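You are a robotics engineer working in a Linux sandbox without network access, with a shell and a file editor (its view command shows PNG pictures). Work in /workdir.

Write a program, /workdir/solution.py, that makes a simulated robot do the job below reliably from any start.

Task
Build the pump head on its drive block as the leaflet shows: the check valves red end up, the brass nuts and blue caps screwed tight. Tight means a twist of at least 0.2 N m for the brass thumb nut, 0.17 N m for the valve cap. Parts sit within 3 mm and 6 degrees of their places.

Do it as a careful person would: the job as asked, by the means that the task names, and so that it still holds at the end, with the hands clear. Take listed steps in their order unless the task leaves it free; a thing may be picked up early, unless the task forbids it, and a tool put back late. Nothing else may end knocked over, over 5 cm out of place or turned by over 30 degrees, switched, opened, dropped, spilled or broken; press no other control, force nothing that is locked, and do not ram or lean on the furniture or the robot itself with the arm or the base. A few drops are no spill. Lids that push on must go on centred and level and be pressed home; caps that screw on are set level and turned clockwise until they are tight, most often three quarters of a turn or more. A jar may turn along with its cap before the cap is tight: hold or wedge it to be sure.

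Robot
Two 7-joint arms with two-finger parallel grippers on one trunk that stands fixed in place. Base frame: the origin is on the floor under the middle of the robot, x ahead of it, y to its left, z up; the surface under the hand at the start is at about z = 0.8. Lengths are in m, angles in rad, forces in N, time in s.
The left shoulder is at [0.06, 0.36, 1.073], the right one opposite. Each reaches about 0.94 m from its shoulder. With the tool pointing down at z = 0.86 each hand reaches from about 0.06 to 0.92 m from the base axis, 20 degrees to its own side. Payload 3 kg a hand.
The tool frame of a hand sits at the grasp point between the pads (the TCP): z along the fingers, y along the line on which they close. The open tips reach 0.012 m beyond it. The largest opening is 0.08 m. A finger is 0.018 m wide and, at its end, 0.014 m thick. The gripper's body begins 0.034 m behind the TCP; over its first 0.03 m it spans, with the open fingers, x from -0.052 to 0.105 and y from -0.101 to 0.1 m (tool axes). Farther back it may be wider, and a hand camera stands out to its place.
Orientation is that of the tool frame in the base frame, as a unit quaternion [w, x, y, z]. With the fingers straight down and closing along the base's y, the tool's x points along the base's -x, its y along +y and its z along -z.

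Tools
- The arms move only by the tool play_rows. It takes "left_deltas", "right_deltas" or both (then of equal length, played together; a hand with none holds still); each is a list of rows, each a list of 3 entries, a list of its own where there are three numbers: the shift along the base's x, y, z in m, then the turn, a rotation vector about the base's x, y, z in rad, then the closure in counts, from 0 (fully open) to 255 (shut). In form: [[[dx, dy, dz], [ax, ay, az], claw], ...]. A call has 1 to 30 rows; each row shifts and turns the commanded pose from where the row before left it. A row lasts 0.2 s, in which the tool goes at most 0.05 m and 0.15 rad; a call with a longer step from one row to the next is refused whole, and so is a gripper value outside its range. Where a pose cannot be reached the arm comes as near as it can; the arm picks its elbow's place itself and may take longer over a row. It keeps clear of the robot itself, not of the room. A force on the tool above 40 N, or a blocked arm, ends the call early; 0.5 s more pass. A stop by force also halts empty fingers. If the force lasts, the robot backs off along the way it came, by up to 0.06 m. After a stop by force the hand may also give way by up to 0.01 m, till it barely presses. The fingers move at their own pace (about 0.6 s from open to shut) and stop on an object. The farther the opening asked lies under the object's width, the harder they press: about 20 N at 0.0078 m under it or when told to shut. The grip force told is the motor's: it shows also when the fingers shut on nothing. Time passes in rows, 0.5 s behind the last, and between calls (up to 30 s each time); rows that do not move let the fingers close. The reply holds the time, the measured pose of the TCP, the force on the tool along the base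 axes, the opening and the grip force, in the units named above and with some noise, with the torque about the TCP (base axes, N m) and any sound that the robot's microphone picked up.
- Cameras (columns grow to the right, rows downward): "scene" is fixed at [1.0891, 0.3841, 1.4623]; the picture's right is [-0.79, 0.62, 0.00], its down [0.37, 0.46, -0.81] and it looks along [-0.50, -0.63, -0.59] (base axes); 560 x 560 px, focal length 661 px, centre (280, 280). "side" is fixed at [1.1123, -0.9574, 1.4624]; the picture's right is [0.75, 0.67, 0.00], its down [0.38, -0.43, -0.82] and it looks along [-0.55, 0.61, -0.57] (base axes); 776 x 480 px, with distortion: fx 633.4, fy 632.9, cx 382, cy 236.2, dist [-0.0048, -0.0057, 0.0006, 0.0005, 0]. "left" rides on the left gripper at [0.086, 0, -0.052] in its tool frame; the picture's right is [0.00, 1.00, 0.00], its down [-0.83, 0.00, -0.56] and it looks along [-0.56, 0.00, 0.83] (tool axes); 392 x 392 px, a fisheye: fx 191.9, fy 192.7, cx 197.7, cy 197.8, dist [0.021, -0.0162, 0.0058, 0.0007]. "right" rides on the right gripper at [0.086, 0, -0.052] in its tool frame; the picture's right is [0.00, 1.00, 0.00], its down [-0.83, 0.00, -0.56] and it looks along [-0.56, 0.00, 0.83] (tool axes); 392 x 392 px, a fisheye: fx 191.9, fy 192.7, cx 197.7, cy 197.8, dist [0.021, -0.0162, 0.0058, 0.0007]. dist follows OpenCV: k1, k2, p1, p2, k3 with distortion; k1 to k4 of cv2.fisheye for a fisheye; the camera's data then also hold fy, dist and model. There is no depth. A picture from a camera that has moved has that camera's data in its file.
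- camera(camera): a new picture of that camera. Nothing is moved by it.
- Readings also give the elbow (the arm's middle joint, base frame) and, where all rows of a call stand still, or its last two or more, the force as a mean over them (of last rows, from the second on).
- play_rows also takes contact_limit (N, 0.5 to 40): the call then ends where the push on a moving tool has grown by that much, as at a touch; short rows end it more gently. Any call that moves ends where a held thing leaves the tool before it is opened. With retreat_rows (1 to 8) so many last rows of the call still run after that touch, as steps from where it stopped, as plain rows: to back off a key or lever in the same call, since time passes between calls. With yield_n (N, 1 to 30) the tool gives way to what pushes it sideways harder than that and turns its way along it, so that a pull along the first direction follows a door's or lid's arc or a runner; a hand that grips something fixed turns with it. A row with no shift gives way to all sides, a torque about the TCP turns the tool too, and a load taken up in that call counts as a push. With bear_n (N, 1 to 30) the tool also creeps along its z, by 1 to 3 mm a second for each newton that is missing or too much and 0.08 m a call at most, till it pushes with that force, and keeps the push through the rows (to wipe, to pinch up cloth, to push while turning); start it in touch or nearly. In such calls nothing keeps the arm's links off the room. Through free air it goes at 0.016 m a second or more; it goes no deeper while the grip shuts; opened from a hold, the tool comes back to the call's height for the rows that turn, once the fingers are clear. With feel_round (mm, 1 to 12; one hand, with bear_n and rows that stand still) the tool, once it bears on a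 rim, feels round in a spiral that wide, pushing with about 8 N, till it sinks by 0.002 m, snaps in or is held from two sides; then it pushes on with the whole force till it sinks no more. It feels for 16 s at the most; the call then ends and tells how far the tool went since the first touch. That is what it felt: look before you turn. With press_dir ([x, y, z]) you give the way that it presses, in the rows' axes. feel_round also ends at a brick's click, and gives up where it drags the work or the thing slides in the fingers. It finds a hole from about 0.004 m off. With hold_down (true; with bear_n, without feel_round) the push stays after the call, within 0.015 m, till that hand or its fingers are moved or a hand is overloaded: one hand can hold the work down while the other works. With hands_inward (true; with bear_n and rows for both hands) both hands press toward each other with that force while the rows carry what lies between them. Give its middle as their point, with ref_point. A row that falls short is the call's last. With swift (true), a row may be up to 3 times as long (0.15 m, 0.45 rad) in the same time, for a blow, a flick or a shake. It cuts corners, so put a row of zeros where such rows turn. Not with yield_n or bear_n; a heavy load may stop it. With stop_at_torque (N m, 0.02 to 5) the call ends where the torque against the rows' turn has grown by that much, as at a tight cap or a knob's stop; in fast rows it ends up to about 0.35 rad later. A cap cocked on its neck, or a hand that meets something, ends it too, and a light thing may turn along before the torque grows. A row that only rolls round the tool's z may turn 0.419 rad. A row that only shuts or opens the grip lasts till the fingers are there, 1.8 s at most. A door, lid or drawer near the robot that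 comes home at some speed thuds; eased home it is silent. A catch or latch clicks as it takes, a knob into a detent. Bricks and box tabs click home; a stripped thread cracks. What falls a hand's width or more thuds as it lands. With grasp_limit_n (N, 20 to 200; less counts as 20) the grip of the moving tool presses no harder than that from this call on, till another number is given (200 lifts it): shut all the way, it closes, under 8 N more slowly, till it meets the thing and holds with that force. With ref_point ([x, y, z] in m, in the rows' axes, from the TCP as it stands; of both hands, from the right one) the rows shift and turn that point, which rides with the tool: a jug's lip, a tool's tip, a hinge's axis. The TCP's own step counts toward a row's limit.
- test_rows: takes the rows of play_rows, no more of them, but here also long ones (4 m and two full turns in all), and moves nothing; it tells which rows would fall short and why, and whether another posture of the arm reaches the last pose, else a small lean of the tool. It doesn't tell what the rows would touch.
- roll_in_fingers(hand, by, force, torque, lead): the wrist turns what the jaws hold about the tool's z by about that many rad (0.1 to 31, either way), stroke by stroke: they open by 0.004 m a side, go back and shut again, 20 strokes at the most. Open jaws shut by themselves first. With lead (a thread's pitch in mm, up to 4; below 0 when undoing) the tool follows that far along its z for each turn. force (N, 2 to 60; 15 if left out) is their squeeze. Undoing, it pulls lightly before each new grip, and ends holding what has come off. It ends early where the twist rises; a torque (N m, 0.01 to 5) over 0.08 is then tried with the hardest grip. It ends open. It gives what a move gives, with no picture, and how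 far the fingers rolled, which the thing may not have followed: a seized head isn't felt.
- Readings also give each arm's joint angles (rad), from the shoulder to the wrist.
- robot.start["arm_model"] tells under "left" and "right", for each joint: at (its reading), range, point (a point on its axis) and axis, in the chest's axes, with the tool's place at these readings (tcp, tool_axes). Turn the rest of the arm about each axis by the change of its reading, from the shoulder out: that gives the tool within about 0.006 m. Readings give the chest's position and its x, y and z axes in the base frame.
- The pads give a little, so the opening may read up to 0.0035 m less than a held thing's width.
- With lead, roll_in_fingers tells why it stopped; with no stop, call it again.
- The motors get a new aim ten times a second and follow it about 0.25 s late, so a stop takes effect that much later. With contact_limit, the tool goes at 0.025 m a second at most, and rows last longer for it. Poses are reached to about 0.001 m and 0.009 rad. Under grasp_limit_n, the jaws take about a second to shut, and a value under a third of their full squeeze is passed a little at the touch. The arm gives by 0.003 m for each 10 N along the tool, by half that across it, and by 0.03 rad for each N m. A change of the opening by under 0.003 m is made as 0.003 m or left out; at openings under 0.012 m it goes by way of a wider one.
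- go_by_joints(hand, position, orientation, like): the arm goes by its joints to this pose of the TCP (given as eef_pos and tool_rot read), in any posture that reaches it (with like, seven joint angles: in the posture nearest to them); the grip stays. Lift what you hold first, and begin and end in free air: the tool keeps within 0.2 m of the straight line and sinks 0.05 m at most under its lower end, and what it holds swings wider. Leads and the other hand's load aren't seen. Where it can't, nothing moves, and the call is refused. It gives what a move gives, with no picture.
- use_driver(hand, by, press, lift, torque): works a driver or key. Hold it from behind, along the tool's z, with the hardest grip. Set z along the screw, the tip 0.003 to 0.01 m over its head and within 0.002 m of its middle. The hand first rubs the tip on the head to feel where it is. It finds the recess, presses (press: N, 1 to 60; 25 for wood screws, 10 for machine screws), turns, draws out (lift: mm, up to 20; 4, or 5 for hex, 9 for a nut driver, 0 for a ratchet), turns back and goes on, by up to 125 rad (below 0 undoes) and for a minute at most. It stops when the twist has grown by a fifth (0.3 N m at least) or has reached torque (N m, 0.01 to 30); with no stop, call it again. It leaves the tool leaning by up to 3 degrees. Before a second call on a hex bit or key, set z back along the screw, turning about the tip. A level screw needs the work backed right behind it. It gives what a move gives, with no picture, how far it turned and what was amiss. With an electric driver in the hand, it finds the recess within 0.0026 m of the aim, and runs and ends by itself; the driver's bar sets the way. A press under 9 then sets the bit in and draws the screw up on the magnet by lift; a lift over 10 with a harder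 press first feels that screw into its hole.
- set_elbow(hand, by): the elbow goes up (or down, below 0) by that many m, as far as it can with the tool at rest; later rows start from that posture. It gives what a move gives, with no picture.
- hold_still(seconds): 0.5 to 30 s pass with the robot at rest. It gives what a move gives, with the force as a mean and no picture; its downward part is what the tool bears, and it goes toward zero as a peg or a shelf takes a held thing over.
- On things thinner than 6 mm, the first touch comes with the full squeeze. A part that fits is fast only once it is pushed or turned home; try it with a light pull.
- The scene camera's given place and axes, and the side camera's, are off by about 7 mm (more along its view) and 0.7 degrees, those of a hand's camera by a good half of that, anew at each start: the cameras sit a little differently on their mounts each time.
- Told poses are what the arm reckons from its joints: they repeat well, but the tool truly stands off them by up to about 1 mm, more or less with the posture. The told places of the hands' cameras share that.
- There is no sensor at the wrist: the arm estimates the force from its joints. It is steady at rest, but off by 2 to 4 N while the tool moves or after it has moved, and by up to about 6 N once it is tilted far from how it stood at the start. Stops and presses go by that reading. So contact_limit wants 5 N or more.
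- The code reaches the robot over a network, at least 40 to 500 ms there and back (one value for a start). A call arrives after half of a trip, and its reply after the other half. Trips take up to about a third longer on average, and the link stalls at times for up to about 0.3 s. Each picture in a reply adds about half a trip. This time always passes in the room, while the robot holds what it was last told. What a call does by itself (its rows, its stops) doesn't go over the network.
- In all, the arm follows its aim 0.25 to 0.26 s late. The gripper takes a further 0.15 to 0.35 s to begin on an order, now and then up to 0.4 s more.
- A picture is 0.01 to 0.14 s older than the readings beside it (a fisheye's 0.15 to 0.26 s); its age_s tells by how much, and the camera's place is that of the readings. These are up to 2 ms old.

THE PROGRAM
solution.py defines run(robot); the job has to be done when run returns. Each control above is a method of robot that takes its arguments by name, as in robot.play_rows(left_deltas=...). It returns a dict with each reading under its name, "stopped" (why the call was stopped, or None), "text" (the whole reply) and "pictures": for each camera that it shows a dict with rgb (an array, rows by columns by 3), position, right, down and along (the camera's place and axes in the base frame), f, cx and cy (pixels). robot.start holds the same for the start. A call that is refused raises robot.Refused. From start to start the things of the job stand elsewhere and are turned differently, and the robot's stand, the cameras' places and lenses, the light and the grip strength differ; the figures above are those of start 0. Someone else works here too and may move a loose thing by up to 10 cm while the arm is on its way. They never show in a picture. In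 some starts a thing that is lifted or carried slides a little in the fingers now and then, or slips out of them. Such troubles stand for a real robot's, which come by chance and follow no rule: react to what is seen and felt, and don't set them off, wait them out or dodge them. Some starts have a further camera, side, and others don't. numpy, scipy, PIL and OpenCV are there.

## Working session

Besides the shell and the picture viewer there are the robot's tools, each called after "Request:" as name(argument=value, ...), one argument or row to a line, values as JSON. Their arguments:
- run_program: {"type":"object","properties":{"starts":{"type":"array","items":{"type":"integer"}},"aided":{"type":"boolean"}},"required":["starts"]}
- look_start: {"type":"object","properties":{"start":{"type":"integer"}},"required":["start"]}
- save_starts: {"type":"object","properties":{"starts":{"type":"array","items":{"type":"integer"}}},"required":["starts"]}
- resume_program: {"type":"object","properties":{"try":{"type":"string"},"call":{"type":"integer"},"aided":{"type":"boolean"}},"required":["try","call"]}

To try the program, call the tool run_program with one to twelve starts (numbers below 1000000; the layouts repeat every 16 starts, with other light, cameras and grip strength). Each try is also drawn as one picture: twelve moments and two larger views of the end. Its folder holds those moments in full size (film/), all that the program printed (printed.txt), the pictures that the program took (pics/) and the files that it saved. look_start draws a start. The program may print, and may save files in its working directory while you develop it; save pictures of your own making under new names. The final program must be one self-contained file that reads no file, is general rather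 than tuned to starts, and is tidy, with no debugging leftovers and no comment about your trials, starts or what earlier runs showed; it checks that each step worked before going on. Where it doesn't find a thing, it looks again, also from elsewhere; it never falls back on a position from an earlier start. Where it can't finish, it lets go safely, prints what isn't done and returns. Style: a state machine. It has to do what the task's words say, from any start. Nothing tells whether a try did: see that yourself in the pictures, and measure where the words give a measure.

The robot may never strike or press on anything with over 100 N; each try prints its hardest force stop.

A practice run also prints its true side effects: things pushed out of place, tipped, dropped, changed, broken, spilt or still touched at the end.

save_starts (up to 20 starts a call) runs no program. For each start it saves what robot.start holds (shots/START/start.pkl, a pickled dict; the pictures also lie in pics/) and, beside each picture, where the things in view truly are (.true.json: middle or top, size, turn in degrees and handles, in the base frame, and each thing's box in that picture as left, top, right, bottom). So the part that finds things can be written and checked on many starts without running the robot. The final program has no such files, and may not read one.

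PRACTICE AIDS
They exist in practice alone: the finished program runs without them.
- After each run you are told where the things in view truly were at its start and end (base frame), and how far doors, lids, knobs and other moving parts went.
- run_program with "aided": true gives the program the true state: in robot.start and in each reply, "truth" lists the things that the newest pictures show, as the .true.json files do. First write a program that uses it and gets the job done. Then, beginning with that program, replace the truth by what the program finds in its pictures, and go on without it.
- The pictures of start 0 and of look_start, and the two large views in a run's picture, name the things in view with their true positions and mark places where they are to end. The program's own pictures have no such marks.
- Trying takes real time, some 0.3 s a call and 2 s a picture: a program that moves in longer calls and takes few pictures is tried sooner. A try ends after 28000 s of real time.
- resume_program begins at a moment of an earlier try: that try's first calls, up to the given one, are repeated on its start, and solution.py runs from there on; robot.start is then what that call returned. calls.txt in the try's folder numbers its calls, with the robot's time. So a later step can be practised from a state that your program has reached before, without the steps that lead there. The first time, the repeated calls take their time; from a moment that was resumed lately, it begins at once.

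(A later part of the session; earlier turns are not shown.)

```bash
cd /workdir; cat dev/bench.py; cat dev/build.sh; cat dev/final.py; ls dev old runs
```

```text
"""random falls, planned offline:  bench.py seed count [shape filter]"""
import sys,pickle,collections,warnings; sys.path.insert(0,'/workdir/dev')
from plans import *
from scipy.spatial import KDTree
np.set_printoptions(precision=3,suppress=True,linewidth=200)
TILTS={'piston':[1.57]*5+[0],'wash plate':[0,3.14,3.14,1.57],'piston seal':[0,0,1.57],'pump head':[0,3.14,1.57,1.57],'brass thumb nut':[0,0,3.14,1.57,.8],'check valve':[1.57]*5+[0,3.14],'valve cap':[0,1.57,1.57,3.14],'link capillary':[1.57]}
def dense(t):
    return t.cloud()
def case(seed,only=None):
    rng=np.random.default_rng(seed); n=seed%16; j=setup(n); j.arm=j.builder
    ks=[k for k,(f,x) in enumerate(j.steps) if not only or any(o in f.shape.name for o in only)]; k=rng.choice(ks)
    for _ in range(k):
        j.part=None; j.choose(); p=j.loose_parts()[0]; p.pose=j.place_at(j.fitting.seat); p.fitted=True; j.steps.pop(0)
    j.part=None; j.choose(); p=j.part=j.loose_parts()[0]; a=p.middle; b=j.place_at(0)[:3,3]
    others=j.scene.others(p); cloud=j.scene.cloud(p); tree=KDTree(cloud)
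    tops=[(t,s) for t in others if t.shape is not S.LEAFLET for s in t.shape.solids if isinstance(s,S.Box)]
    def free(t): return tree.query(t.cloud()[t.cloud()[:,2]>t.floor+.0045])[0].min(initial=1)>.0035 and not any(o.contains(t.cloud()+.001*S.UP) for o in others if S.norm(o.middle-t.middle)<o.shape.radius+t.shape.radius)
    for _ in range(2000):
        xy=(a+rng.uniform(0,1.1)*(b-a))[:2]+rng.normal(0,.035,2); tilt=rng.choice(TILTS[p.shape.name]); tilt={1.57:S.LYING,3.14:S.OVERTURNED}.get(tilt,tilt); yaw=rng.uniform(-3.14,3.14); floor=S.BENCH
        for t,s in tops:
            q=S.apply(S.inverse(t.pose),[*xy,0])
            if (abs(q[:2])<s.high[:2]-.003).all(): floor=max(floor,t.pose[2,3]+s.high[2]+s.crown)
        if floor>S.BENCH+.03 and (rng.uniform()<.8 or p.shape in (S.PLATE,S.HEAD)): continue
        mk=lambda xy:S.Thing(p.shape,S.upright(*xy,floor,yaw)@p.shape.laid(tilt))
        if not free(mk(xy)): continue
        if floor==S.BENCH and p.shape.is_round and tilt==S.LYING and rng.uniform()<.6:
            way=S.heading(yaw)[:2]*rng.choice([-1,1])*.002
            for _ in range(int(rng.uniform(0,75))):
                if not free(mk(xy+way)): break
                xy=xy+way
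        if xy[0]>.36: break
    p.pose=mk(xy).pose; j.loose_parts=lambda:[p]
    return j,p,f"{seed} L{n} {p.shape.name.split()[-1]} t{tilt:.1f} z{(floor-.8)*1e3:.0f} at{xy.round(3)} blk{S.apply(S.inverse(j.scene.block.pose),p.middle)[:2].round(3)} gap{tree.query(p.cloud()[p.cloud()[:,2]>floor+.0045])[0].min(initial=1)*1e3:.0f}"
def solve(j,p):
    out=[]; t0=time.time()
    for _ in range(7):
        st=j.plan().__name__
        if st=='move_leaflet':
            L=j.scene.leaflet; j.leaflet_home=L.pose; L.pose=S.leaflet_track(L.pose,min(S.ASIDE,S.OUTERMOST-abs(L.pose[1,3]))); out.append('LEAFLET'); continue
        if st in('drag','nudge'):
            try:
                if st=='drag':
                    if p.shape not in (S.PLATE,S.HEAD) and p.tilt<1: raise S.Trouble()
                    w=S.drag_way(j.nearest_arm(p.middle),p,j.scene.cloud(p)); p.pose=S.nudged(p.pose,(w[-1]-w[0])[:3]); out.append('drag'); continue
                else: p.pose=j.spot.pose; out.append('nudge'); continue
            except S.Trouble: return False,out+['STUCK'],time.time()-t0
        if j.spot is None: return True,out,time.time()-t0
        g=j.grasp; q=j.part; q.pose=j.spot.pose; out.append(f"{'' if q is p else q.shape.name}{g.arm.side[0]}:w{g.width*1e3:.0f},l{g.stance[4]:.2f}>{j.spot.stance[4]:.2f},r{j.spot.stance[5]:.1f},t{q.tilt:.1f}")
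    return False,out+['LOOP'],time.time()-t0
if __name__=='__main__':
    a,n=int(sys.argv[1]),int(sys.argv[2]); tally=collections.Counter()
    for seed in range(a,a+n):
        j,p,name=case(seed,sys.argv[3:]); ok,out,t=solve(j,p); tally[p.shape.name.split()[-1],ok]+=1
        print('OK ' if ok else 'BAD',name,f'{t:.0f}s',*out,flush=True)
    print(sorted(tally.items()))
#!/bin/bash
# usage: build.sh [extra files...]  -> solution.py
cd /workdir; cat src/[0-9]*.py > dev/lib.py; cat dev/lib.py "$@" > solution.py; python3 -m py_compile solution.py
"""writes the tidy solution.py"""
import glob,re,ast,sys
s=''.join(open(f).read() for f in sorted(glob.glob('/workdir/src/[0-9]*.py')))
s=''.join(l for l in s.splitlines(True) if not re.match(r'\s*note\(.*\)\s*$',l))
assert 'note(' not in s
s=re.sub(r'\n+(# -{20,} [^\n]*\n)',r'\n\n\n\1',s)
tree=ast.parse(s); open(sys.argv[1] if len(sys.argv)>1 else '/workdir/solution.py','w').write(s)
print(len(s.splitlines()),'lines; long:',[(i+1,len(l)) for i,l in enumerate(s.splitlines()) if len(l)>120])
names=set()
for n in ast.walk(tree):
    if isinstance(n,(ast.FunctionDef,ast.ClassDef)): names.add(n.name)
    if isinstance(n,ast.Name) and isinstance(n.ctx,ast.Store) and n.id.isupper(): names.add(n.id)
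    if isinstance(n,ast.Attribute) and isinstance(n.ctx,ast.Store): names.add(n.attr)
loads={n.id for n in ast.walk(tree) if isinstance(n,ast.Name) and isinstance(n.ctx,ast.Load)}|{n.attr for n in ast.walk(tree) if isinstance(n,ast.Attribute) and isinstance(n.ctx,ast.Load)}
print('unused:',sorted(names-loads))
for f in ast.walk(tree):
    if isinstance(f,ast.FunctionDef):
        st={n.id for n in ast.walk(f) if isinstance(n,ast.Name) and isinstance(n.ctx,ast.Store)}|{a.arg for a in f.args.args}
        ld={n.id for n in ast.walk(f) if isinstance(n,ast.Name) and isinstance(n.ctx,ast.Load)}
        u=[x for x in st-ld if not x.startswith('_') and x!='self']
        if u: print('  local',f.name,u)
dev:
aided.py
base.py
bench.py
blind.py
build.sh
cab.py
calls.py
corr0.pkl
d1.py
d2.py
d3.py
data.py
dropdata.py
dropper.py
e_cap.py
e_drag.py
e_far.py
e_hand.py
e_high.py
e_mech.py
e_noise.py
e_nut.py
e_sem.py
ed.py
f1.py
f2.py
f3.py
f4.py
f5.py
f6.py
f7.py
f8.py
f9.py
fall.py
falls
falls.pkl
far.py
final.py
g1.py
h1.py
inhand.py
judge.py
k1.py
k2.py
k3.py
k4.py
keys.py
lg.py
lib.py
m0.py
mix.py
mock.py
moved.py
ortho.py
p1.py
p2.py
pics.py
plans.py
r1.py
r2.py
rec.py
s1.py
s2.py
s3.py
show.py
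skip.py
slips.py
t1.py
t2.py
tail.py
top.py
tr.py
tv.py
v1.py
y1.py
y2.py
y3.py
y4.py
y5.py
y6.py
z1.py

old:
final_a.py
src_a
src_b
v25
v26
v28
v29
v30
v33
v36

runs:
002_start4
003_start0
004_start0
005_start0
006_start0
006_start1
006_start6
006_start7
007_start0
007_start6
008_start0
008_start1
008_start2
008_start3
008_start5
008_start7
008_start9
009_start0
010_start0
011_start4
012_start4
013_start0
014_start0
015_start0
016_start0
017_start0
018_start0
019_start0
020_start0
021_start0
022_start1
022_start15
022_start9
023_start1
023_start12
023_start15
024_start0
024_start1
024_start12
024_start13
024_start15
024_start2
024_start3
024_start4
024_start5
024_start6
024_start7
024_start9
025_start0
025_start2
025_start7
025_start9
026_start0
026_start1
026_start10
026_start11
026_start12
026_start13
026_start14
026_start3
026_start4
026_start5
026_start6
026_start8
027_start16
027_start20
027_start26
028_start32
028_start33
028_start35
028_start36
028_start37
028_start38
028_start40
028_start42
028_start43
028_start45
028_start46
028_start47
029_start49
029_start50
029_start51
029_start55
029_start56
029_start57
029_start58
029_start59
029_start60
029_start61
029_start62
029_start63
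030_start49
031_start49
032_start55
033_start64
033_start65
033_start66
033_start67
033_start68
033_start69
033_start70
033_start71
033_start72
033_start73
033_start76
033_start79
034_start91
035_start88
036_start112
036_start113
036_start114
036_start115
036_start116
036_start117
036_start118
036_start119
036_start120
036_start121
036_start122
036_start127
037_start119
038_start119
039_start119
```

```bash
cd /workdir; sed -n 1,400p src/60_job.py
```

```text
# ---------------------------------------------------------------------------- the job

ON_BLOCK = np.array([0.0006, 0.0006, 0.0004, 0.001, 0.001, 0.007])
SEATED = np.array([0.001, 0.001, 0.003, 0.002, 0.002, 0.01])
IN_HAND = np.array([0.0002, 0.0006, 0.0002, 0.002, 0.004, 0.003])
SLID = np.array([0.0003, 0.0006, 0.002, 0.002, 0.004, 0.003])
SWUNG = np.array([0.0003, 0.0006, 0.002, 0.002, 0.05, 0.003])
TURNED = np.array([0.0006, 0.0005, 0.002, 0.05, 0.002, 0.05])  # along the link's own axes
BASE_PLAY = 0.0005
OVERHEAD = 0.13
ASIDE = 0.4  # how far the leaflet is slid out of the way
GENTLE_GRIP = 20  # the pads then slip on a part that is tight, rather than turn the block along
MOST_TRIES, MOST_ROUNDS = 24, 6

# Places of the left camera over the bench (mirrored for the right one), high up and lower down.
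HIGH_LOOKS = ((0.45, 0.5, math.pi), (0.45, 0.15, math.pi), (0.72, 0.15, -1.57), (0.72, 0.5, -1.57))
LOW_LOOKS = ((0.48, 0.1), (0.66, 0.1), (0.85, 0.1), (0.85, 0.33), (0.66, 0.33), (0.48, 0.33),
             (0.52, 0.56), (0.78, 0.56))
# Looks at the block: heading against the way out from the shoulder, lean, slant and distance.
BLOCK_LOOKS = ((-1.57, 0, 0.55, 0.17), (3.14, 0, 0.55, 0.17), (3.14, 0.4, 0, 0.17),
               (3.14, -0.3, 0.8, 0.2), (1.57, 0, 0, 0.14), (1.57, 0, 0.55, 0.17))


def find_slide(shape, hold, down, views):
    """The pose that best explains the views, of a part that may have slid down between the pads.

    A part that is not round may also have swung about them.
    """
    finds = []
    for by, swing in grid_of((0.002, 0.005, 0.008), (0,) if shape.is_round else (-0.12, 0, 0.12)):
        thing = Thing(shape, nudged(hold, by * down, (0, swing, 0), PAD * UP))
        fit([thing], views, SLID if shape.is_round else SWUNG, 4)
        finds.append(Find(support(thing, views), thing))
    return ranked(finds)[0]


def find_turn(hold, views):
    """How far the link has turned about its own upright, between pads that hold it end to end."""
    finds = []
    for by, turn in grid_of((0, 0.003), (-0.1, 0, 0.1)):
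        thing = Thing(LINK, nudged(hold, by * UP) @ upright(0, 0, 0, turn))
        fit([thing], views, TURNED, 4, axes=hold[:3, :3])
        finds.append(Find(support(thing, views), thing))
    return yaw_of(inverse(hold) @ ranked(finds)[0].thing.pose)


class Job:
    """The state machine.  Each state is a method that returns the next state."""

    def __init__(self, robot):
        self.robot = robot
        readings = dict(robot.start)
        self.arms = [Arm(robot, side, readings) for side in ("left", "right")]
        self.arm = self.builder = None
        self.scene = Scene()
        self.survey_views = []
        self.steps = [(fitting, x) for fitting in FITTINGS for x in fitting.places]
        self.fitting = self.x = self.part = self.grasp = self.spot = self.turn = self.facing = None
        self.origin = self.lost_at = self.leaflet_home = None
        self.offset = np.zeros(3)
        self.gaps, self.failures, self.abandoned = [], [], []
        self.tries = 0

    def run(self):
        state = self.survey
        while state:
            self.scene.least = max(FAINT, SEEN - 0.01 * self.tries)
            try:
                state = state()
            except Exception as trouble:
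                note("error", trouble)
                print(f"{state.__name__}: {trouble}")
                self.tries += 1
                state = self.recover
            if state and self.tries > MOST_TRIES:
                state = self.abandon if self.steps and self.builder else self.finish

    # Where things belong

    def place_at(self, height, turn=0.0):
        """The pose of the present part over its place, with its foot so high on the block."""
        return nudged(self.scene.block.pose @ upright(self.x, 0, height, turn), self.offset)

    def holding_at(self, pose):
        return stance_of(pose @ inverse(self.arm.hold))

    def foot_height(self):
        return self.part.pose[2, 3] - self.scene.block.pose[2, 3]

    # Looking

    def nearest_arm(self, point):
        return min(self.arms, key=lambda arm: norm(arm.shoulder - point))

    def use(self, arm):
        """Makes this the working arm, with the other one out of its way."""
        if self.arm not in (arm, None):
            self.park(self.arm)
        self.arm = arm

    def park(self, arm):
        side = math.copysign(0.55, arm.shoulder[1])
        arm.travel(stance_at((0.46, side, HIGH + 0.04), math.pi), self.scene.cloud())

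    def look_at(self, target, yaw=None, lean=0.3, slant=0.0, distance=0.24):
        """A view of a point, from as near to the wish as the arm can get; none if it can't."""
        arm, cloud = self.arm, self.scene.cloud()
        wish = (arm.stance[3], lean, slant, distance, 0.1) if yaw is None else (yaw, lean, slant, distance)
        stance = arm.viewpoint(target, cloud, *wish)
        return [arm.look()] if stance is not None and arm.try_travel(stance, cloud) else []

    def views_about(self, stance):
        """Views from both sides of a stance and then from the stance itself, where the arm ends."""
        arm, cloud = self.arm, self.scene.cloud()
        higher = (raised(stance, by) for by in np.arange(0, HIGH - stance[2], 0.005))
        stance = next((s for s in higher if arm.is_clear(s, cloud, 0.011, 0.012) and arm.spare_reach(s) > 0.001),
                      stance)
        ahead, aside = heading(stance[3] + np.array([0, math.pi / 2]))
        views = []
        for a, b, c in ((-0.06, 0.04, 0), (-0.06, -0.04, 0), (-0.06, 0, 0.02), (0, 0.06, 0),
                        (0, -0.06, 0), (0.04, 0.04, 0), (0.04, -0.04, 0), (0, 0, 0.05)):
            other = np.append(stance[:3] + a * ahead + b * aside + c * UP, stance[3:])
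            if len(views) < 2 and arm.can_take(other, cloud) and arm.try_travel(other, cloud):
                views.append(self.look())
        arm.travel(stance, cloud)
        return views + [self.look()]

    def look(self):
        """A view from where the arm stands, with a check on any load."""
        view = self.arm.look()
        if self.arm.held:
            self.check_hold(view)
        return view

    def has_width(self):
        """Whether the fingers stand as far apart as the planned grasp needs."""
        return self.arm.grips and (self.grasp.skew or abs(self.arm.opening - self.grasp.width) < 0.0035)

    def check_hold(self, view):
        """Makes sure that the part is still in the fingers, and follows it if it has turned or slid."""
        arm, shape = self.arm, self.part.shape
        if not self.has_width():
            raise Trouble(f"the {shape.name} is not in the fingers")
        views = [view.in_hand()]
        turn = find_turn(arm.hold, views) if shape is LINK and arm.opening > 2 * BORE_X else 0.0
        if abs(turn) > 0.02:
            print(f"the {shape.name} has turned in the fingers")
            arm.take(self.part, arm.hold @ upright(0, 0, 0, turn))
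        kept = Thing(shape, arm.hold)
        fit([kept], views, IN_HAND, reach=3)
        note("hold", kept, views)
        merit, slid = find_slide(shape, arm.hold, -arm.pose[2, :3], views)
        note("slide", merit, slid, kept, views)
        if merit < support(kept, views) + 0.1 or norm(slid.cloud() - kept.cloud()).max() < 0.0015:
            return kept.pose
        print(f"the {shape.name} has slid in the fingers")
        arm.take(self.part, slid.pose)
        return slid.pose

    def lose(self, thing):
        print(f"the {thing.shape.name} is not where it was")
        self.lost_at = thing.middle
        self.tries += 1
        return self.search

    # Planning

    def ways_to_fit(self, hold, gap=0.002):
        fitting, builder = self.fitting, self.builder
        return placings(builder, Thing(fitting.shape, self.place_at(fitting.stop)), hold,
                        self.scene.cloud(self.part), fitting.width + 0.009, OVERHEAD - fitting.stop,
                        builder.easy_yaw(self.scene.block.middle), gap)

    def is_cramped(self):
        """Whether the builder's elbow would come close to the leaflet, with the hand at the present place."""
        point = self.place_at(self.fitting.seat + self.fitting.grip)[:3, 3]
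        elbow = self.builder.posture(pose_of(stance_at(point, 0.0)))[1]
        return norm(self.scene.leaflet.cloud() - elbow).min() < ELBOW_RADIUS + 0.02

    @contextlib.contextmanager
    def trying(self, stance):
        """Notes a stance as failed, unless the hand gets through with it."""
        self.failures.append(stance)
        yield
        self.failures.pop()

    def has_failed(self, stance):
        """Whether the hand has already failed to get into much the same stance."""
        return any(norm(stance[:3] - other[:3]) < 0.05 and norm(wrap(stance[3:] - other[3:])) < 0.1
                   for other in self.failures)

    def direct_grasp(self, part, cloud, slants, gap):
        """The plainest grasp from which the builder can fit a standing part, or None."""
        for grasp in grasps(self.builder, part, self.fitting, slants) if part.tilt < 0.05 else ():
            if (grasp.cost < 0.5 and grasp.width == self.fitting.width and not self.has_failed(grasp.stance)
                    and is_free(grasp, cloud, gap) and next(self.ways_to_fit(grasp.hold), None) is not None):
                return grasp
        return None

    def grasps_to_lay(self, arm, part, cloud, tilt, care, manner):
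        """The free grasps from which an arm can lay a part on the bench at a tilt."""
        options = grasps(arm, part, self.fitting, SLANTS if part.tilt < 0.05 else LEANING, manner)
        return (grasp for grasp in options if not self.has_failed(grasp.stance)
                and way_to_lay(part.shape, grasp, tilt, care) and is_free(grasp, cloud, manner.gap))

    def is_handy(self, part, cloud):
        """Whether the builder could fit a part from its pose, or else raise it by a quarter turn."""
        if part.tilt < 0.05:
            return self.direct_grasp(part, cloud, PLUMB, 0.01) is not None
        tilt = LYING if part.tilt > 2.8 else 0.0
        options = self.grasps_to_lay(self.builder, part, cloud, tilt, 1.0, ROOMY._replace(gap=0.01))
        return any(is_free(grasp, part.cloud(), ROOMY.gap) for grasp in options)

    def find_spot(self, grasp, tilt, care=1.0):
        """A handy spot of the bench to which a grasp can bring the part, at a tilt; or None."""
        shape, cloud = self.fitting.shape, self.scene.cloud(self.part)
        way = way_to_lay(shape, grasp, tilt, care)
        if way is None:
            return None
        arm, hold = grasp.arm.holding(self.part, grasp.hold, grasp.width), inverse(pose_of(way.stance)) @ way.pose
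        room = 0.07 if tilt == 0 and abs(way.stance[4]) < 0.6 else 0.12
        free = itertools.islice(free_spots(Thing(shape, way.pose), self.builder, cloud, room), 400)
        poses = (pose @ upright(0, 0, 0, turn) for pose in free for turn in itertools.islice(
            placings(arm, Thing(shape, pose), hold, cloud, grasp.width + PLAY, 0.07, grasp.stance[3], 0.008), 1))
        spots = (Spot(pose, stance_of(pose @ inverse(hold))) for pose in itertools.islice(poses, 150))
        handy = (spot for spot in spots
                 if not self.has_failed(spot.stance) and self.is_handy(Thing(shape, spot.pose), cloud))
        return next((spot for spot in itertools.islice(handy, 0, 40, 4)
                     if next(arm.clear_ways(grasp.stance, spot.stance, cloud, 12), None)), None)

    def plan_shift(self, tilt, care, manner):
        """Looks for a grasp and a spot with which to lay the part down at a tilt.  Tells if it found them."""
        cloud = self.scene.cloud()
        options = [grasp for arm in self.arms for grasp in itertools.islice(
            self.grasps_to_lay(arm, self.part, cloud, tilt, care, manner), 4)]
        for self.grasp in sorted(options, key=lambda g: g.cost + 0.3 * (g.arm is not self.builder)):
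            self.spot = self.find_spot(self.grasp, tilt, care)
            if self.spot:
                return True
        return False

    # States: finding the things

    def survey(self):
        """Looks over the bench from high up, for the block and the leaflet."""
        self.arm, self.survey_views = None, []
        for arm in self.arms:
            arm.rise(arm.lifted(arm.stance, HIGH)[2] - arm.stance[2])
            self.park(arm)
        shift = 0.05 * heading(2.4 * self.tries) * bool(self.tries)
        for arm in self.arms:
            self.use(arm)
            side = math.copysign(1, arm.shoulder[1])
            for x, y, yaw in HIGH_LOOKS:
                stance = stance_with_eye(shift + (x, side * y, 0), side * yaw, 0.3)
                if arm.try_travel(raised(stance, HIGH - stance[2]), NOTHING):
                    self.survey_views.append(arm.look())
        self.scene.find_landmarks(self.survey_views)
        return self.calibrate

    def calibrate(self):
        """Looks at the block from all round with each camera.  The nearer arm measures its pose."""
        block = self.scene.block
        self.survey_views = []
        arms = sorted(self.arms, key=lambda arm: norm(arm.shoulder - block.middle))
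        for arm, spread in zip(arms, (FLAT_ON_BENCH, MEASURED)):
            self.use(arm)
            top = apply(block.pose, (0, 0, 0.05))
            outward = bearing(arm.shoulder, top)
            views = [view for yaw, *wish in BLOCK_LOOKS for view in self.look_at(top, outward + yaw, *wish)]
            if len(views) < 3 or not self.scene.calibrate(block, views, spread):
                raise Trouble(f"the {arm.side} camera does not agree with the drive block")
            self.survey_views += views
        self.builder = arms[0]
        return self.sweep

    def sweep(self):
        """Looks over the whole bench from lower down, and takes stock of the parts."""
        views, self.survey_views = self.survey_views, []
        shift = 0.05 * heading(2.4 * self.tries) * bool(self.tries)
        for arm in sorted(self.arms, key=lambda arm: arm is not self.arm):
            self.use(arm)
            arm.open_wide(self.scene.cloud())
            for x, y in LOW_LOOKS:
                views += self.look_at(shift + (x, math.copysign(y, arm.shoulder[1]), BENCH))
        if self.tries > MOST_TRIES / 2:
            self.scene.illusions.clear()
        self.scene.check_stock(views, WORK_AREA)
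        self.scene.take_stock(views, WORK_AREA)
        if self.scene.missing() and self.tries < 2:
            self.tries += 1
            return self.sweep
        return self.choose

    def search(self):
        """Looks around the place where something went astray."""
        centre = np.append(self.lost_at[:2], BENCH)
        if not self.arm.held:
            if norm(centre - self.arm.shoulder) > 0.9:
                self.use(self.nearest_arm(centre))
            self.arm.open_wide(self.scene.cloud())
        views = self.look_at(centre, distance=0.2)
        for angle in np.arange(4) * math.pi / 2 + 0.8 * self.tries:
            views += self.look_at(centre + 0.08 * heading(angle), distance=0.2)
        self.scene.check_stock(views, around(centre, 0.12))
        self.scene.take_stock(views, around(centre, 0.2))
        return self.choose

    def examine(self):
        """Looks from all round at a part that may have fallen, to be sure of it and of how it lies."""
        part = self.part
        self.use(self.nearest_arm(part.middle))
        self.arm.open_wide(self.scene.cloud())
        views = [view for yaw in yaw_of(part.pose) + ALL_ROUND[::6]
                 for view in self.look_at(part.middle, yaw, 0.0, 0.55, 0.16)]
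        self.scene.forget(part)
        known = list(self.scene.things)
        self.scene.take_stock(views, around(part.middle, 0.03 + part.shape.radius))
        found = [thing for thing in self.scene.others(*known) if thing.shape is part.shape]
        for thing in found:
            thing.doubtful = norm(thing.middle - part.middle) > 0.03
        if all(thing.doubtful for thing in found):
            self.scene.illusions.append(part)
            self.tries += 1
        if found:
            return self.choose
        return self.search if self.lost_at is not None and len(self.scene.illusions) % 3 else self.sweep

    # States: fetching a part

    def choose(self):
        """Goes on with the present step, or takes up the next."""
        if not self.steps:
            return self.return_leaflet if self.leaflet_offset() > 0.02 else self.finish
        if self.arm.held:
            return self.carry
        if self.part and self.part.fitted:
            return self.inspect
        self.fitting, self.x = self.steps[0]
        for self.part in self.loose_parts():
            if self.part.doubtful:
                return self.examine
        if self.loose_parts():
            return self.plan
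        print(f"no {self.fitting.shape.name} is known")
        self.scene.astray.add(self.fitting.shape)
        self.tries += 3
        return self.sweep

    def loose_parts(self):
        """The parts of the present kind that are yet to be fitted, the handiest first."""
        loose = [thing for thing in self.scene.all_of(self.fitting.shape) if not thing.fitted]
        return sorted(loose, key=lambda thing: norm(thing.middle - self.scene.block.middle))

    def plan(self):
        """Finds a grasp from which a part can be fitted, else one to stand it up or bring it nearer."""
        cloud, self.spot = self.scene.cloud(), None
        in_the_way = norm(self.scene.leaflet.middle - self.builder.shoulder) < 0.55
        can_yield = in_the_way and self.leaflet_offset() < ASIDE / 2
        if can_yield and self.tries < 3 and self.is_cramped():
            return self.move_leaflet
        for self.part in self.loose_parts():
            self.grasp = self.direct_grasp(self.part, cloud, PLUMB if self.fitting.pitch else NEAR_PLUMB, 0.004)
            if self.grasp:
                return self.approach
        at_ease = Thing(self.fitting.shape, upright(0.6, self.builder.shoulder[1], BENCH))
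        if not self.is_handy(at_ease, NOTHING):
            raise Trouble("the hand has no room at the block")
        for self.part in self.loose_parts():
            if any(self.plan_shift(tilt, care, manner)
                   for manner in (ROOMY, SNUG) for tilt in no_worse(self.part) for care in (0.4, 1.0)):
                return self.approach
            tilt = min(no_worse(self.part), key=lambda tilt: abs(tilt - self.part.tilt))
            if self.part.tilt > 0.1 and self.plan_shift(tilt, 1.0, SKEW):
                return self.approach
        return self.move_leaflet if can_yield else self.drag

    def approach(self):
        """Goes over the part and measures it from close by."""
        self.use(self.grasp.arm)
        self.arm.open_wide(self.scene.cloud())
        part, before = self.part, self.part.pose
        with self.trying(self.grasp.stance):
            views = self.views_about(raised(self.grasp.stance, 0.055))
        if not self.scene.measure(part, views):
            return self.lose(part)
        self.grasp = self.grasp._replace(
            stance=stance_of(part.pose @ inverse(before) @ pose_of(self.grasp.stance)))
        return self.pick

    def pick(self):
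        """Grips the part and lifts it."""
        arm, part, (_, _, stance, hold, _, opening, _) = self.arm, self.part, self.grasp
        with self.trying(stance):
            arm.open_to(opening)
            arm.glide(arm.line_to(raised(stance, 0.04)))
            unloaded = arm.push
            if arm.feel_toward(stance, 0.005) > 0.004:
                raise Trouble(f"something is in the way of the {part.shape.name}")
```

```bash
cd /workdir; sed -n 400,750p src/60_job.py
```

```text
                raise Trouble(f"something is in the way of the {part.shape.name}")
            arm.settle(stance)
            if arm.push > unloaded + 6:
                arm.rise(0.002)
            view = arm.look()
            note("between", part, view)
            if support(part, [view], self.scene.others(), if_hidden=1.0) < 0.08:
                raise Trouble(f"the {part.shape.name} is not between the fingers")
            arm.shut()
            if not self.has_width():
                raise Trouble(f"the fingers did not shut on the {part.shape.name}")
        miss = apply(inverse(pose_of(stance)), arm.pose[:3, 3])
        self.origin = Spot(part.pose, stance)
        arm.take(part, nudged(hold, -miss * [1, 0, 1]))
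        arm.rise(0.025)
        arm.hold[1, 3] = self.check_hold(arm.look())[1, 3]
        return self.carry if self.spot is None else self.set_down

    def set_down(self):
        """Puts the part down on its free spot of the bench, feeling for the touch."""
        arm, part, (pose, stance) = self.arm, self.part, self.spot
        with self.trying(stance):
            arm.travel(raised(stance, 0.02), self.scene.cloud())
        opening = min(arm.opening + PLAY, FULL_OPENING)
        arm.feel_toward(over_floor(raised(stance, -0.1), opening), 0.002, 6)
        arm.release(opening)
        part.pose = pose
        back = backed(arm.stance, 0.04)
        if norm(stance[4:]) > 0.3 and min(arm.spare_reach(back), arm.room(back, self.scene.cloud(part), opening)) > 0:
            arm.glide(arm.line_to(back, 0.005))
        arm.rise(0.05)
        self.tries += 1
        if abs(stance[5]) > 0.3:
            self.lost_at = part.middle
            return self.search
        return self.choose

    def drag(self):
        """Draws a part that no hand can grip toward the robot, under the finger tips."""
        part = self.part
        if part.shape not in (PLATE, HEAD) and part.tilt < 1:
            raise Trouble(f"no hand can get at the {part.shape.name}")
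        self.use(self.nearest_arm(part.middle))
        arm = self.arm
        arm.open_wide(self.scene.cloud())
        cloud = self.scene.cloud(part)
        views = self.views_about(raised(drag_way(arm, part, cloud)[0], 0.06))
        if not self.scene.measure(part, views):
            return self.lose(part)
        first, *way = drag_way(arm, part, cloud)
        arm.shut()
        arm.travel(raised(first, 0.015), self.scene.cloud())
        arm.press(12)
        sunk = arm.stance[2] - first[2]
        note("drag", first, way[-1], sunk, arm.push)
        arm.play([raised(stance, sunk) for stance in way for _ in range(2)])
        note("dragged", arm.push)
        arm.rise(0.04)
        part.pose = nudged(part.pose, (way[-1] - first)[:3])
        self.lost_at = part.middle
        self.tries += 2
        return self.search

    # States: making way for the elbow

    def leaflet_offset(self):
        if self.leaflet_home is None:
            return 0.0
        return norm((self.scene.leaflet.pose - self.leaflet_home)[:2, 3])

    def locate_leaflet(self):
        leaflet = self.scene.leaflet
        inward = -math.copysign(1, leaflet.middle[1])
        views = [view for x, y, z in ((0.08, 0.2, -0.1), (0.08, 0.05, -0.1), (0.0, 0.2, 0.0))
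                 for view in self.look_at(leaflet.middle + (x, inward * y, z), distance=0.33)]
        note("views", views)
        leaflet.pose = find_leaflet(views, around(leaflet.middle, 0.35)).pose

    def slide_leaflet(self, offset):
        """Pinches the leaflet's inner edge, and slides it along the bench to an offset from home."""
        leaflet = self.scene.leaflet
        self.use(self.nearest_arm(leaflet.middle))
        arm = self.arm
        arm.open_wide(self.scene.cloud())
        self.locate_leaflet()
        if self.leaflet_home is None:
            self.leaflet_home = leaflet.pose
        first, *way = leaflet_way(arm, leaflet, self.leaflet_home, offset, self.scene.cloud(leaflet))
        arm.open_to(PINCH_OPENING)
        arm.travel(backed(first, 0.05), self.scene.cloud())
        if arm.feel_toward(first, 0.005) < 0.004:
            arm.shut()
            hold = inverse(arm.pose) @ leaflet.pose
            note("pinch", first, arm.opening, arm.reading("force"))
            arm.play(way, contact_limit=14)
            note("slid", arm.opening, arm.reading("force"))
            leaflet.pose = arm.pose @ hold
            arm.open_to(PINCH_OPENING)
        arm.glide(arm.line_to(backed(arm.stance, 0.05), 0.01))
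        self.locate_leaflet()
        note("leaflet at", leaflet, self.leaflet_offset())

    def move_leaflet(self):
        """Slides the leaflet aside, for the elbow can't stretch over it."""
        self.slide_leaflet(ASIDE)
        self.tries += 1
        return self.plan

    def return_leaflet(self):
        """Slides the leaflet back to where it stood."""
        self.slide_leaflet(0.0)
        self.tries += 2
        return self.choose

    # States: fitting a part

    def carry(self):
        """Brings the part over its place, and measures the place from there."""
        self.turn = next(self.ways_to_fit(self.arm.hold, 0.0), None)
        if self.turn is None:
            raise Trouble("the hand has no room at the block")
        height = max(OVERHEAD, self.fitting.entry + 0.022)
        views = self.views_about(self.holding_at(self.place_at(height, self.turn)))
        return self.insert if self.measure_place(views) else self.lose(self.scene.block)

    def measure_place(self, views):
        """Refines the block's pose, and finds where the part's base lies within its play."""
        if not self.scene.measure(self.scene.block, views):
            return False
        base, self.offset = self.scene.all_of(self.fitting.base)[0], np.zeros(3)
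        if base.fitted:
            merit, found = try_guess(base.shape, base.pose, views, self.scene.others(base), ON_BLOCK)
            place = self.place_at(self.fitting.seat)[:3, 3]
            shift = (apply(found.pose @ inverse(base.pose), place) - place) * [1, 1, 0]
            note("offset", merit, shift)
            if merit > SEEN:
                self.offset = unit(shift) * min(norm(shift), BASE_PLAY)
        return True

    def insert(self):
        """Lowers the part onto its place; where it catches on a rim, it feels for the hole."""
        arm, fitting = self.arm, self.fitting
        over, home = (self.holding_at(self.place_at(height, self.turn))
                      for height in (fitting.entry + 0.004, fitting.stop))
        if arm.feel_toward(over, 0.005) > 0.004:
            raise Trouble("something is in the way over the block")
        arm.settle(over)
        hold = arm.hold
        self.look()
        if arm.hold is not hold:
            self.tries += 1
            return self.carry
        arm.feel_toward(home, 0.003)
        note("insert", self.foot_height(), arm.push)
        for attempt in range(4):
            if self.foot_height() < fitting.stop + (0.0007 if fitting.pitch and not attempt else 0.0018):
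                self.gaps = []
                return self.let_go
            if fitting.shape is LINK and self.foot_height() > fitting.entry - 0.0008:
                break  # rubbed round on top of the caps, it would swing in the fingers
            arm.feel_round()
            note("felt", self.foot_height(), arm.push)
        raise Trouble(f"the {self.part.shape.name} does not go in")

    def let_go(self):
        """Leaves the part on its place; a threaded one gets a first turn, so that it takes hold."""
        arm, fitting, part = self.arm, self.fitting, self.part
        if fitting.pitch:
            low, _ = self.sector(arm.stance, 0.0)
            arm.roll_by(np.clip(arm.turn_to(low), -1.2, 0))
        arm.release(fitting.width + 0.009)
        part.pose, part.fitted = self.place_at(fitting.stop, self.turn), True
        self.facing = arm.stance[3]
        if not part.shape.is_round:
            self.facing -= wrap(4 * (self.facing - yaw_of(part.pose))) / 4
        part.fast = not fitting.pitch and part.shape is not LINK
        return self.inspect

    def inspect(self):
        """Checks by sight how the part sits at its place, and whether it has to go further down."""
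        self.use(self.builder)
        arm, fitting, part = self.arm, self.fitting, self.part
        arm.rise(0.03)
        arm.open_wide(self.scene.cloud())
        over = self.place_at(fitting.seat + fitting.grip + 0.05)[:3, 3]
        views = self.views_about(stance_at(over, self.facing))
        if not self.measure_place(views):
            return self.lose(self.scene.block)
        seat = self.place_at(fitting.seat, self.turn)
        guesses = grid_of(np.linspace(0, max(fitting.stop - fitting.seat, 0.004), 3),
                          (0, -0.13, 0.13) if part.shape is LINK else (0,))
        merit, found = ranked(
            try_guess(part.shape, nudged(seat, by * UP, turn * UP), views, self.scene.others(part), SEATED, 5.0)
            for by, turn in guesses)[0]
        *aside, proud = (found.pose - seat)[:3, 3]
        note("seated", merit, (found.pose - seat)[:3, 3], views)
        if merit < SEEN or norm(aside) > 0.003 or proud < -0.002 or norm(turn_between(seat, found.pose)) > 0.06:
            part.pose, part.fitted = found.pose, False
            return self.lose(part)
        if (proud > 0.002 or not part.fast) and len(self.gaps) < MOST_ROUNDS:
            part.pose = nudged(seat, proud * UP)
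            return self.screw if fitting.pitch else self.push_home
        if proud > 0.003:
            raise Trouble(f"the {part.shape.name} does not go down to its seat")
        part.pose = nudged(seat, -self.offset)
        self.steps.pop(0)
        self.part, self.failures, self.tries = None, [], 0
        return self.choose

    def sector(self, stance, sink):
        cloud = self.scene.cloud(self.part)
        return clear_sector(self.arm, stance, sink, cloud, self.fitting.width + SNUG_PLAY)

    def screw(self):
        """Turns the part down its thread, stroke by stroke, and on against its seat."""
        arm, fitting, part = self.arm, self.fitting, self.part
        seated = self.place_at(fitting.seat + fitting.grip)[:3, 3]
        proud = max(0.0, self.foot_height() - fitting.seat)
        to_turn = math.tau * (proud / fitting.pitch + 0.7)
        low, high = self.sector(stance_at(seated + proud * UP, arm.stance[3]), proud)
        note("sector", low, high, seated, proud)
        if high - low < 0.4:
            raise Trouble(f"the hand has no room to turn the {part.shape.name}")
        while to_turn > 0:
            arm.open_to(fitting.width + SNUG_PLAY)
            arm.roll_to(stance_at(seated + proud * UP, high))
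            arm.shut(GENTLE_GRIP)
            if abs(arm.opening - fitting.width) > 0.0035:
                raise Trouble(f"the {part.shape.name} is not on its thread")
            angle = min(high - low, max(to_turn, 0.5))
            sink = min(proud, fitting.pitch * angle / math.tau)
            arm.roll_by(-angle, -sink)
            proud, to_turn = proud - sink, to_turn - angle
            note("stroke", arm.push)
        arm.open_to(fitting.width + SNUG_PLAY)
        return self.tighten

    def bear_on_top(self, yaw, force):
        """Presses the finger tips on the part's top.  Returns the gap that is left to its seat."""
        arm, fitting = self.arm, self.fitting
        seated = self.place_at(fitting.seat + fitting.top + TIPS)[:3, 3]
        over = stance_at(seated + (fitting.stop - fitting.seat + 0.003) * UP, yaw)
        arm.rise(max(0.0, over[2] - arm.stance[2]))
        arm.roll_to(raised(over, arm.stance[2] - over[2]))
        arm.open_to(fitting.tips)
        arm.settle(over)
        arm.press(force)
        gap = arm.pose[2, 3] - seated[2]
        if gap < -0.0025:
            raise Trouble(f"the {self.part.shape.name} is not felt where it should be")
        self.part.pose = self.place_at(fitting.seat + gap, self.turn)
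        return gap

    def tighten(self):
        """Twists the part under the finger tips, which pass on more than the pads do.

        It is tight when it takes the twist, and a whole round has brought it no lower.
        """
        arm, fitting = self.arm, self.fitting
        low, high = self.sector(arm.stance, 0.0)
        end = max(low, high - 1.2)
        self.gaps.append(self.bear_on_top(high, 26))
        felt = arm.roll_by(arm.turn_to(end), step=0.07, stop_at_torque=fitting.twist + 0.03)
        note("twist", self.gaps[-1], arm.push, felt)
        if felt:
            self.bear_on_top(high, 26)
            arm.roll_by(arm.turn_to(end), step=0.07)
        note("twisted", arm.push)
        arm.rise(0.02)
        earlier, latest = [math.inf, *self.gaps][-2:]
        self.part.fast = felt and latest < 0.0015 and earlier - latest < 0.0003
        return self.inspect if self.part.fast or len(self.gaps) % 2 == 0 else self.screw

    def push_home(self):
        """Presses the part onto its seat."""
        self.gaps.append(self.bear_on_top(self.arm.stance[3], 32))
        note("push", self.gaps[-1], self.arm.push)
        self.part.fast = self.gaps[-1] < 0.0015
        return self.inspect

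    # States: trouble, and the end

    def recover(self):
        """Gets the hand clear after a setback, puts down what it holds, and looks again."""
        for arm in self.arms:
            arm.aim = arm.pose
        if self.builder is None:
            return self.survey
        arm = self.arm
        if arm.held and arm.grips:
            if not self.has_width():
                # It may hang by its very top.
                top = arm.held.cloud()[:, 2].max() - apply(arm.pose, PAD * UP)[2]
                arm.hold = nudged(arm.hold, -top * arm.pose[2, :3])
            grasp = Grasp(0.0, arm, arm.stance, arm.hold, arm.opening, arm.opening + SNUG_PLAY, False)
            spots = (self.find_spot(grasp, tilt) for tilt in no_worse(arm.held))
            self.spot = next(filter(None, spots), self.origin)
            arm.held.doubtful = self.tries > 3
            return self.set_down
        self.back_off()
        if self.part is None:
            return self.sweep
        self.lost_at = self.part.middle
        return self.search

    def back_off(self):
        """Lets go of what the fingers grip, and lifts the hand."""
        arm = self.arm
        if arm.held:
            self.scene.forget(arm.held)
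            arm.give_up()
        if arm.grips:
            arm.open_to(arm.opening + 0.009)
        arm.rise(arm.lifted(arm.stance, min(arm.stance[2] + 0.05, HIGH))[2] - arm.stance[2])

    def unload(self):
        """Puts down on the spot whatever the hand still carries, and lifts the hand."""
        arm = self.arm
        if arm.held and arm.grips:
            arm.feel_toward(raised(arm.stance, BENCH - arm.lowest_point(arm.stance)))
        self.back_off()

    def abandon(self):
        """Gives up the steps that are left, with a few tries in hand to tidy up."""
        self.abandoned, self.steps, self.tries = self.steps, [], MOST_TRIES - 6
        self.unload()
        return self.choose

    def finish(self):
        """Takes the hands away, and tells what is not done."""
        self.arm = self.arm or self.arms[0]
        try:
            self.unload()
            self.park(self.arm)
        except (Trouble, self.robot.Refused) as trouble:
            print(f"finish: {trouble}")
        undone = [f"a {fitting.shape.name} is not fitted" for fitting, _ in self.abandoned + self.steps]
        undone += [f"a {thing.shape.name} was not felt to be fast"
                   for thing in self.scene.things if thing.fitted and not thing.fast]
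        if self.leaflet_offset() > 0.02:
            undone.append("the leaflet is not back in its place")
        if undone:
            print("not done:", "; ".join(undone))
        else:
            print("done: all parts are seated, and the nuts and caps took their twist")


def run(robot):
    Job(robot).run()
```

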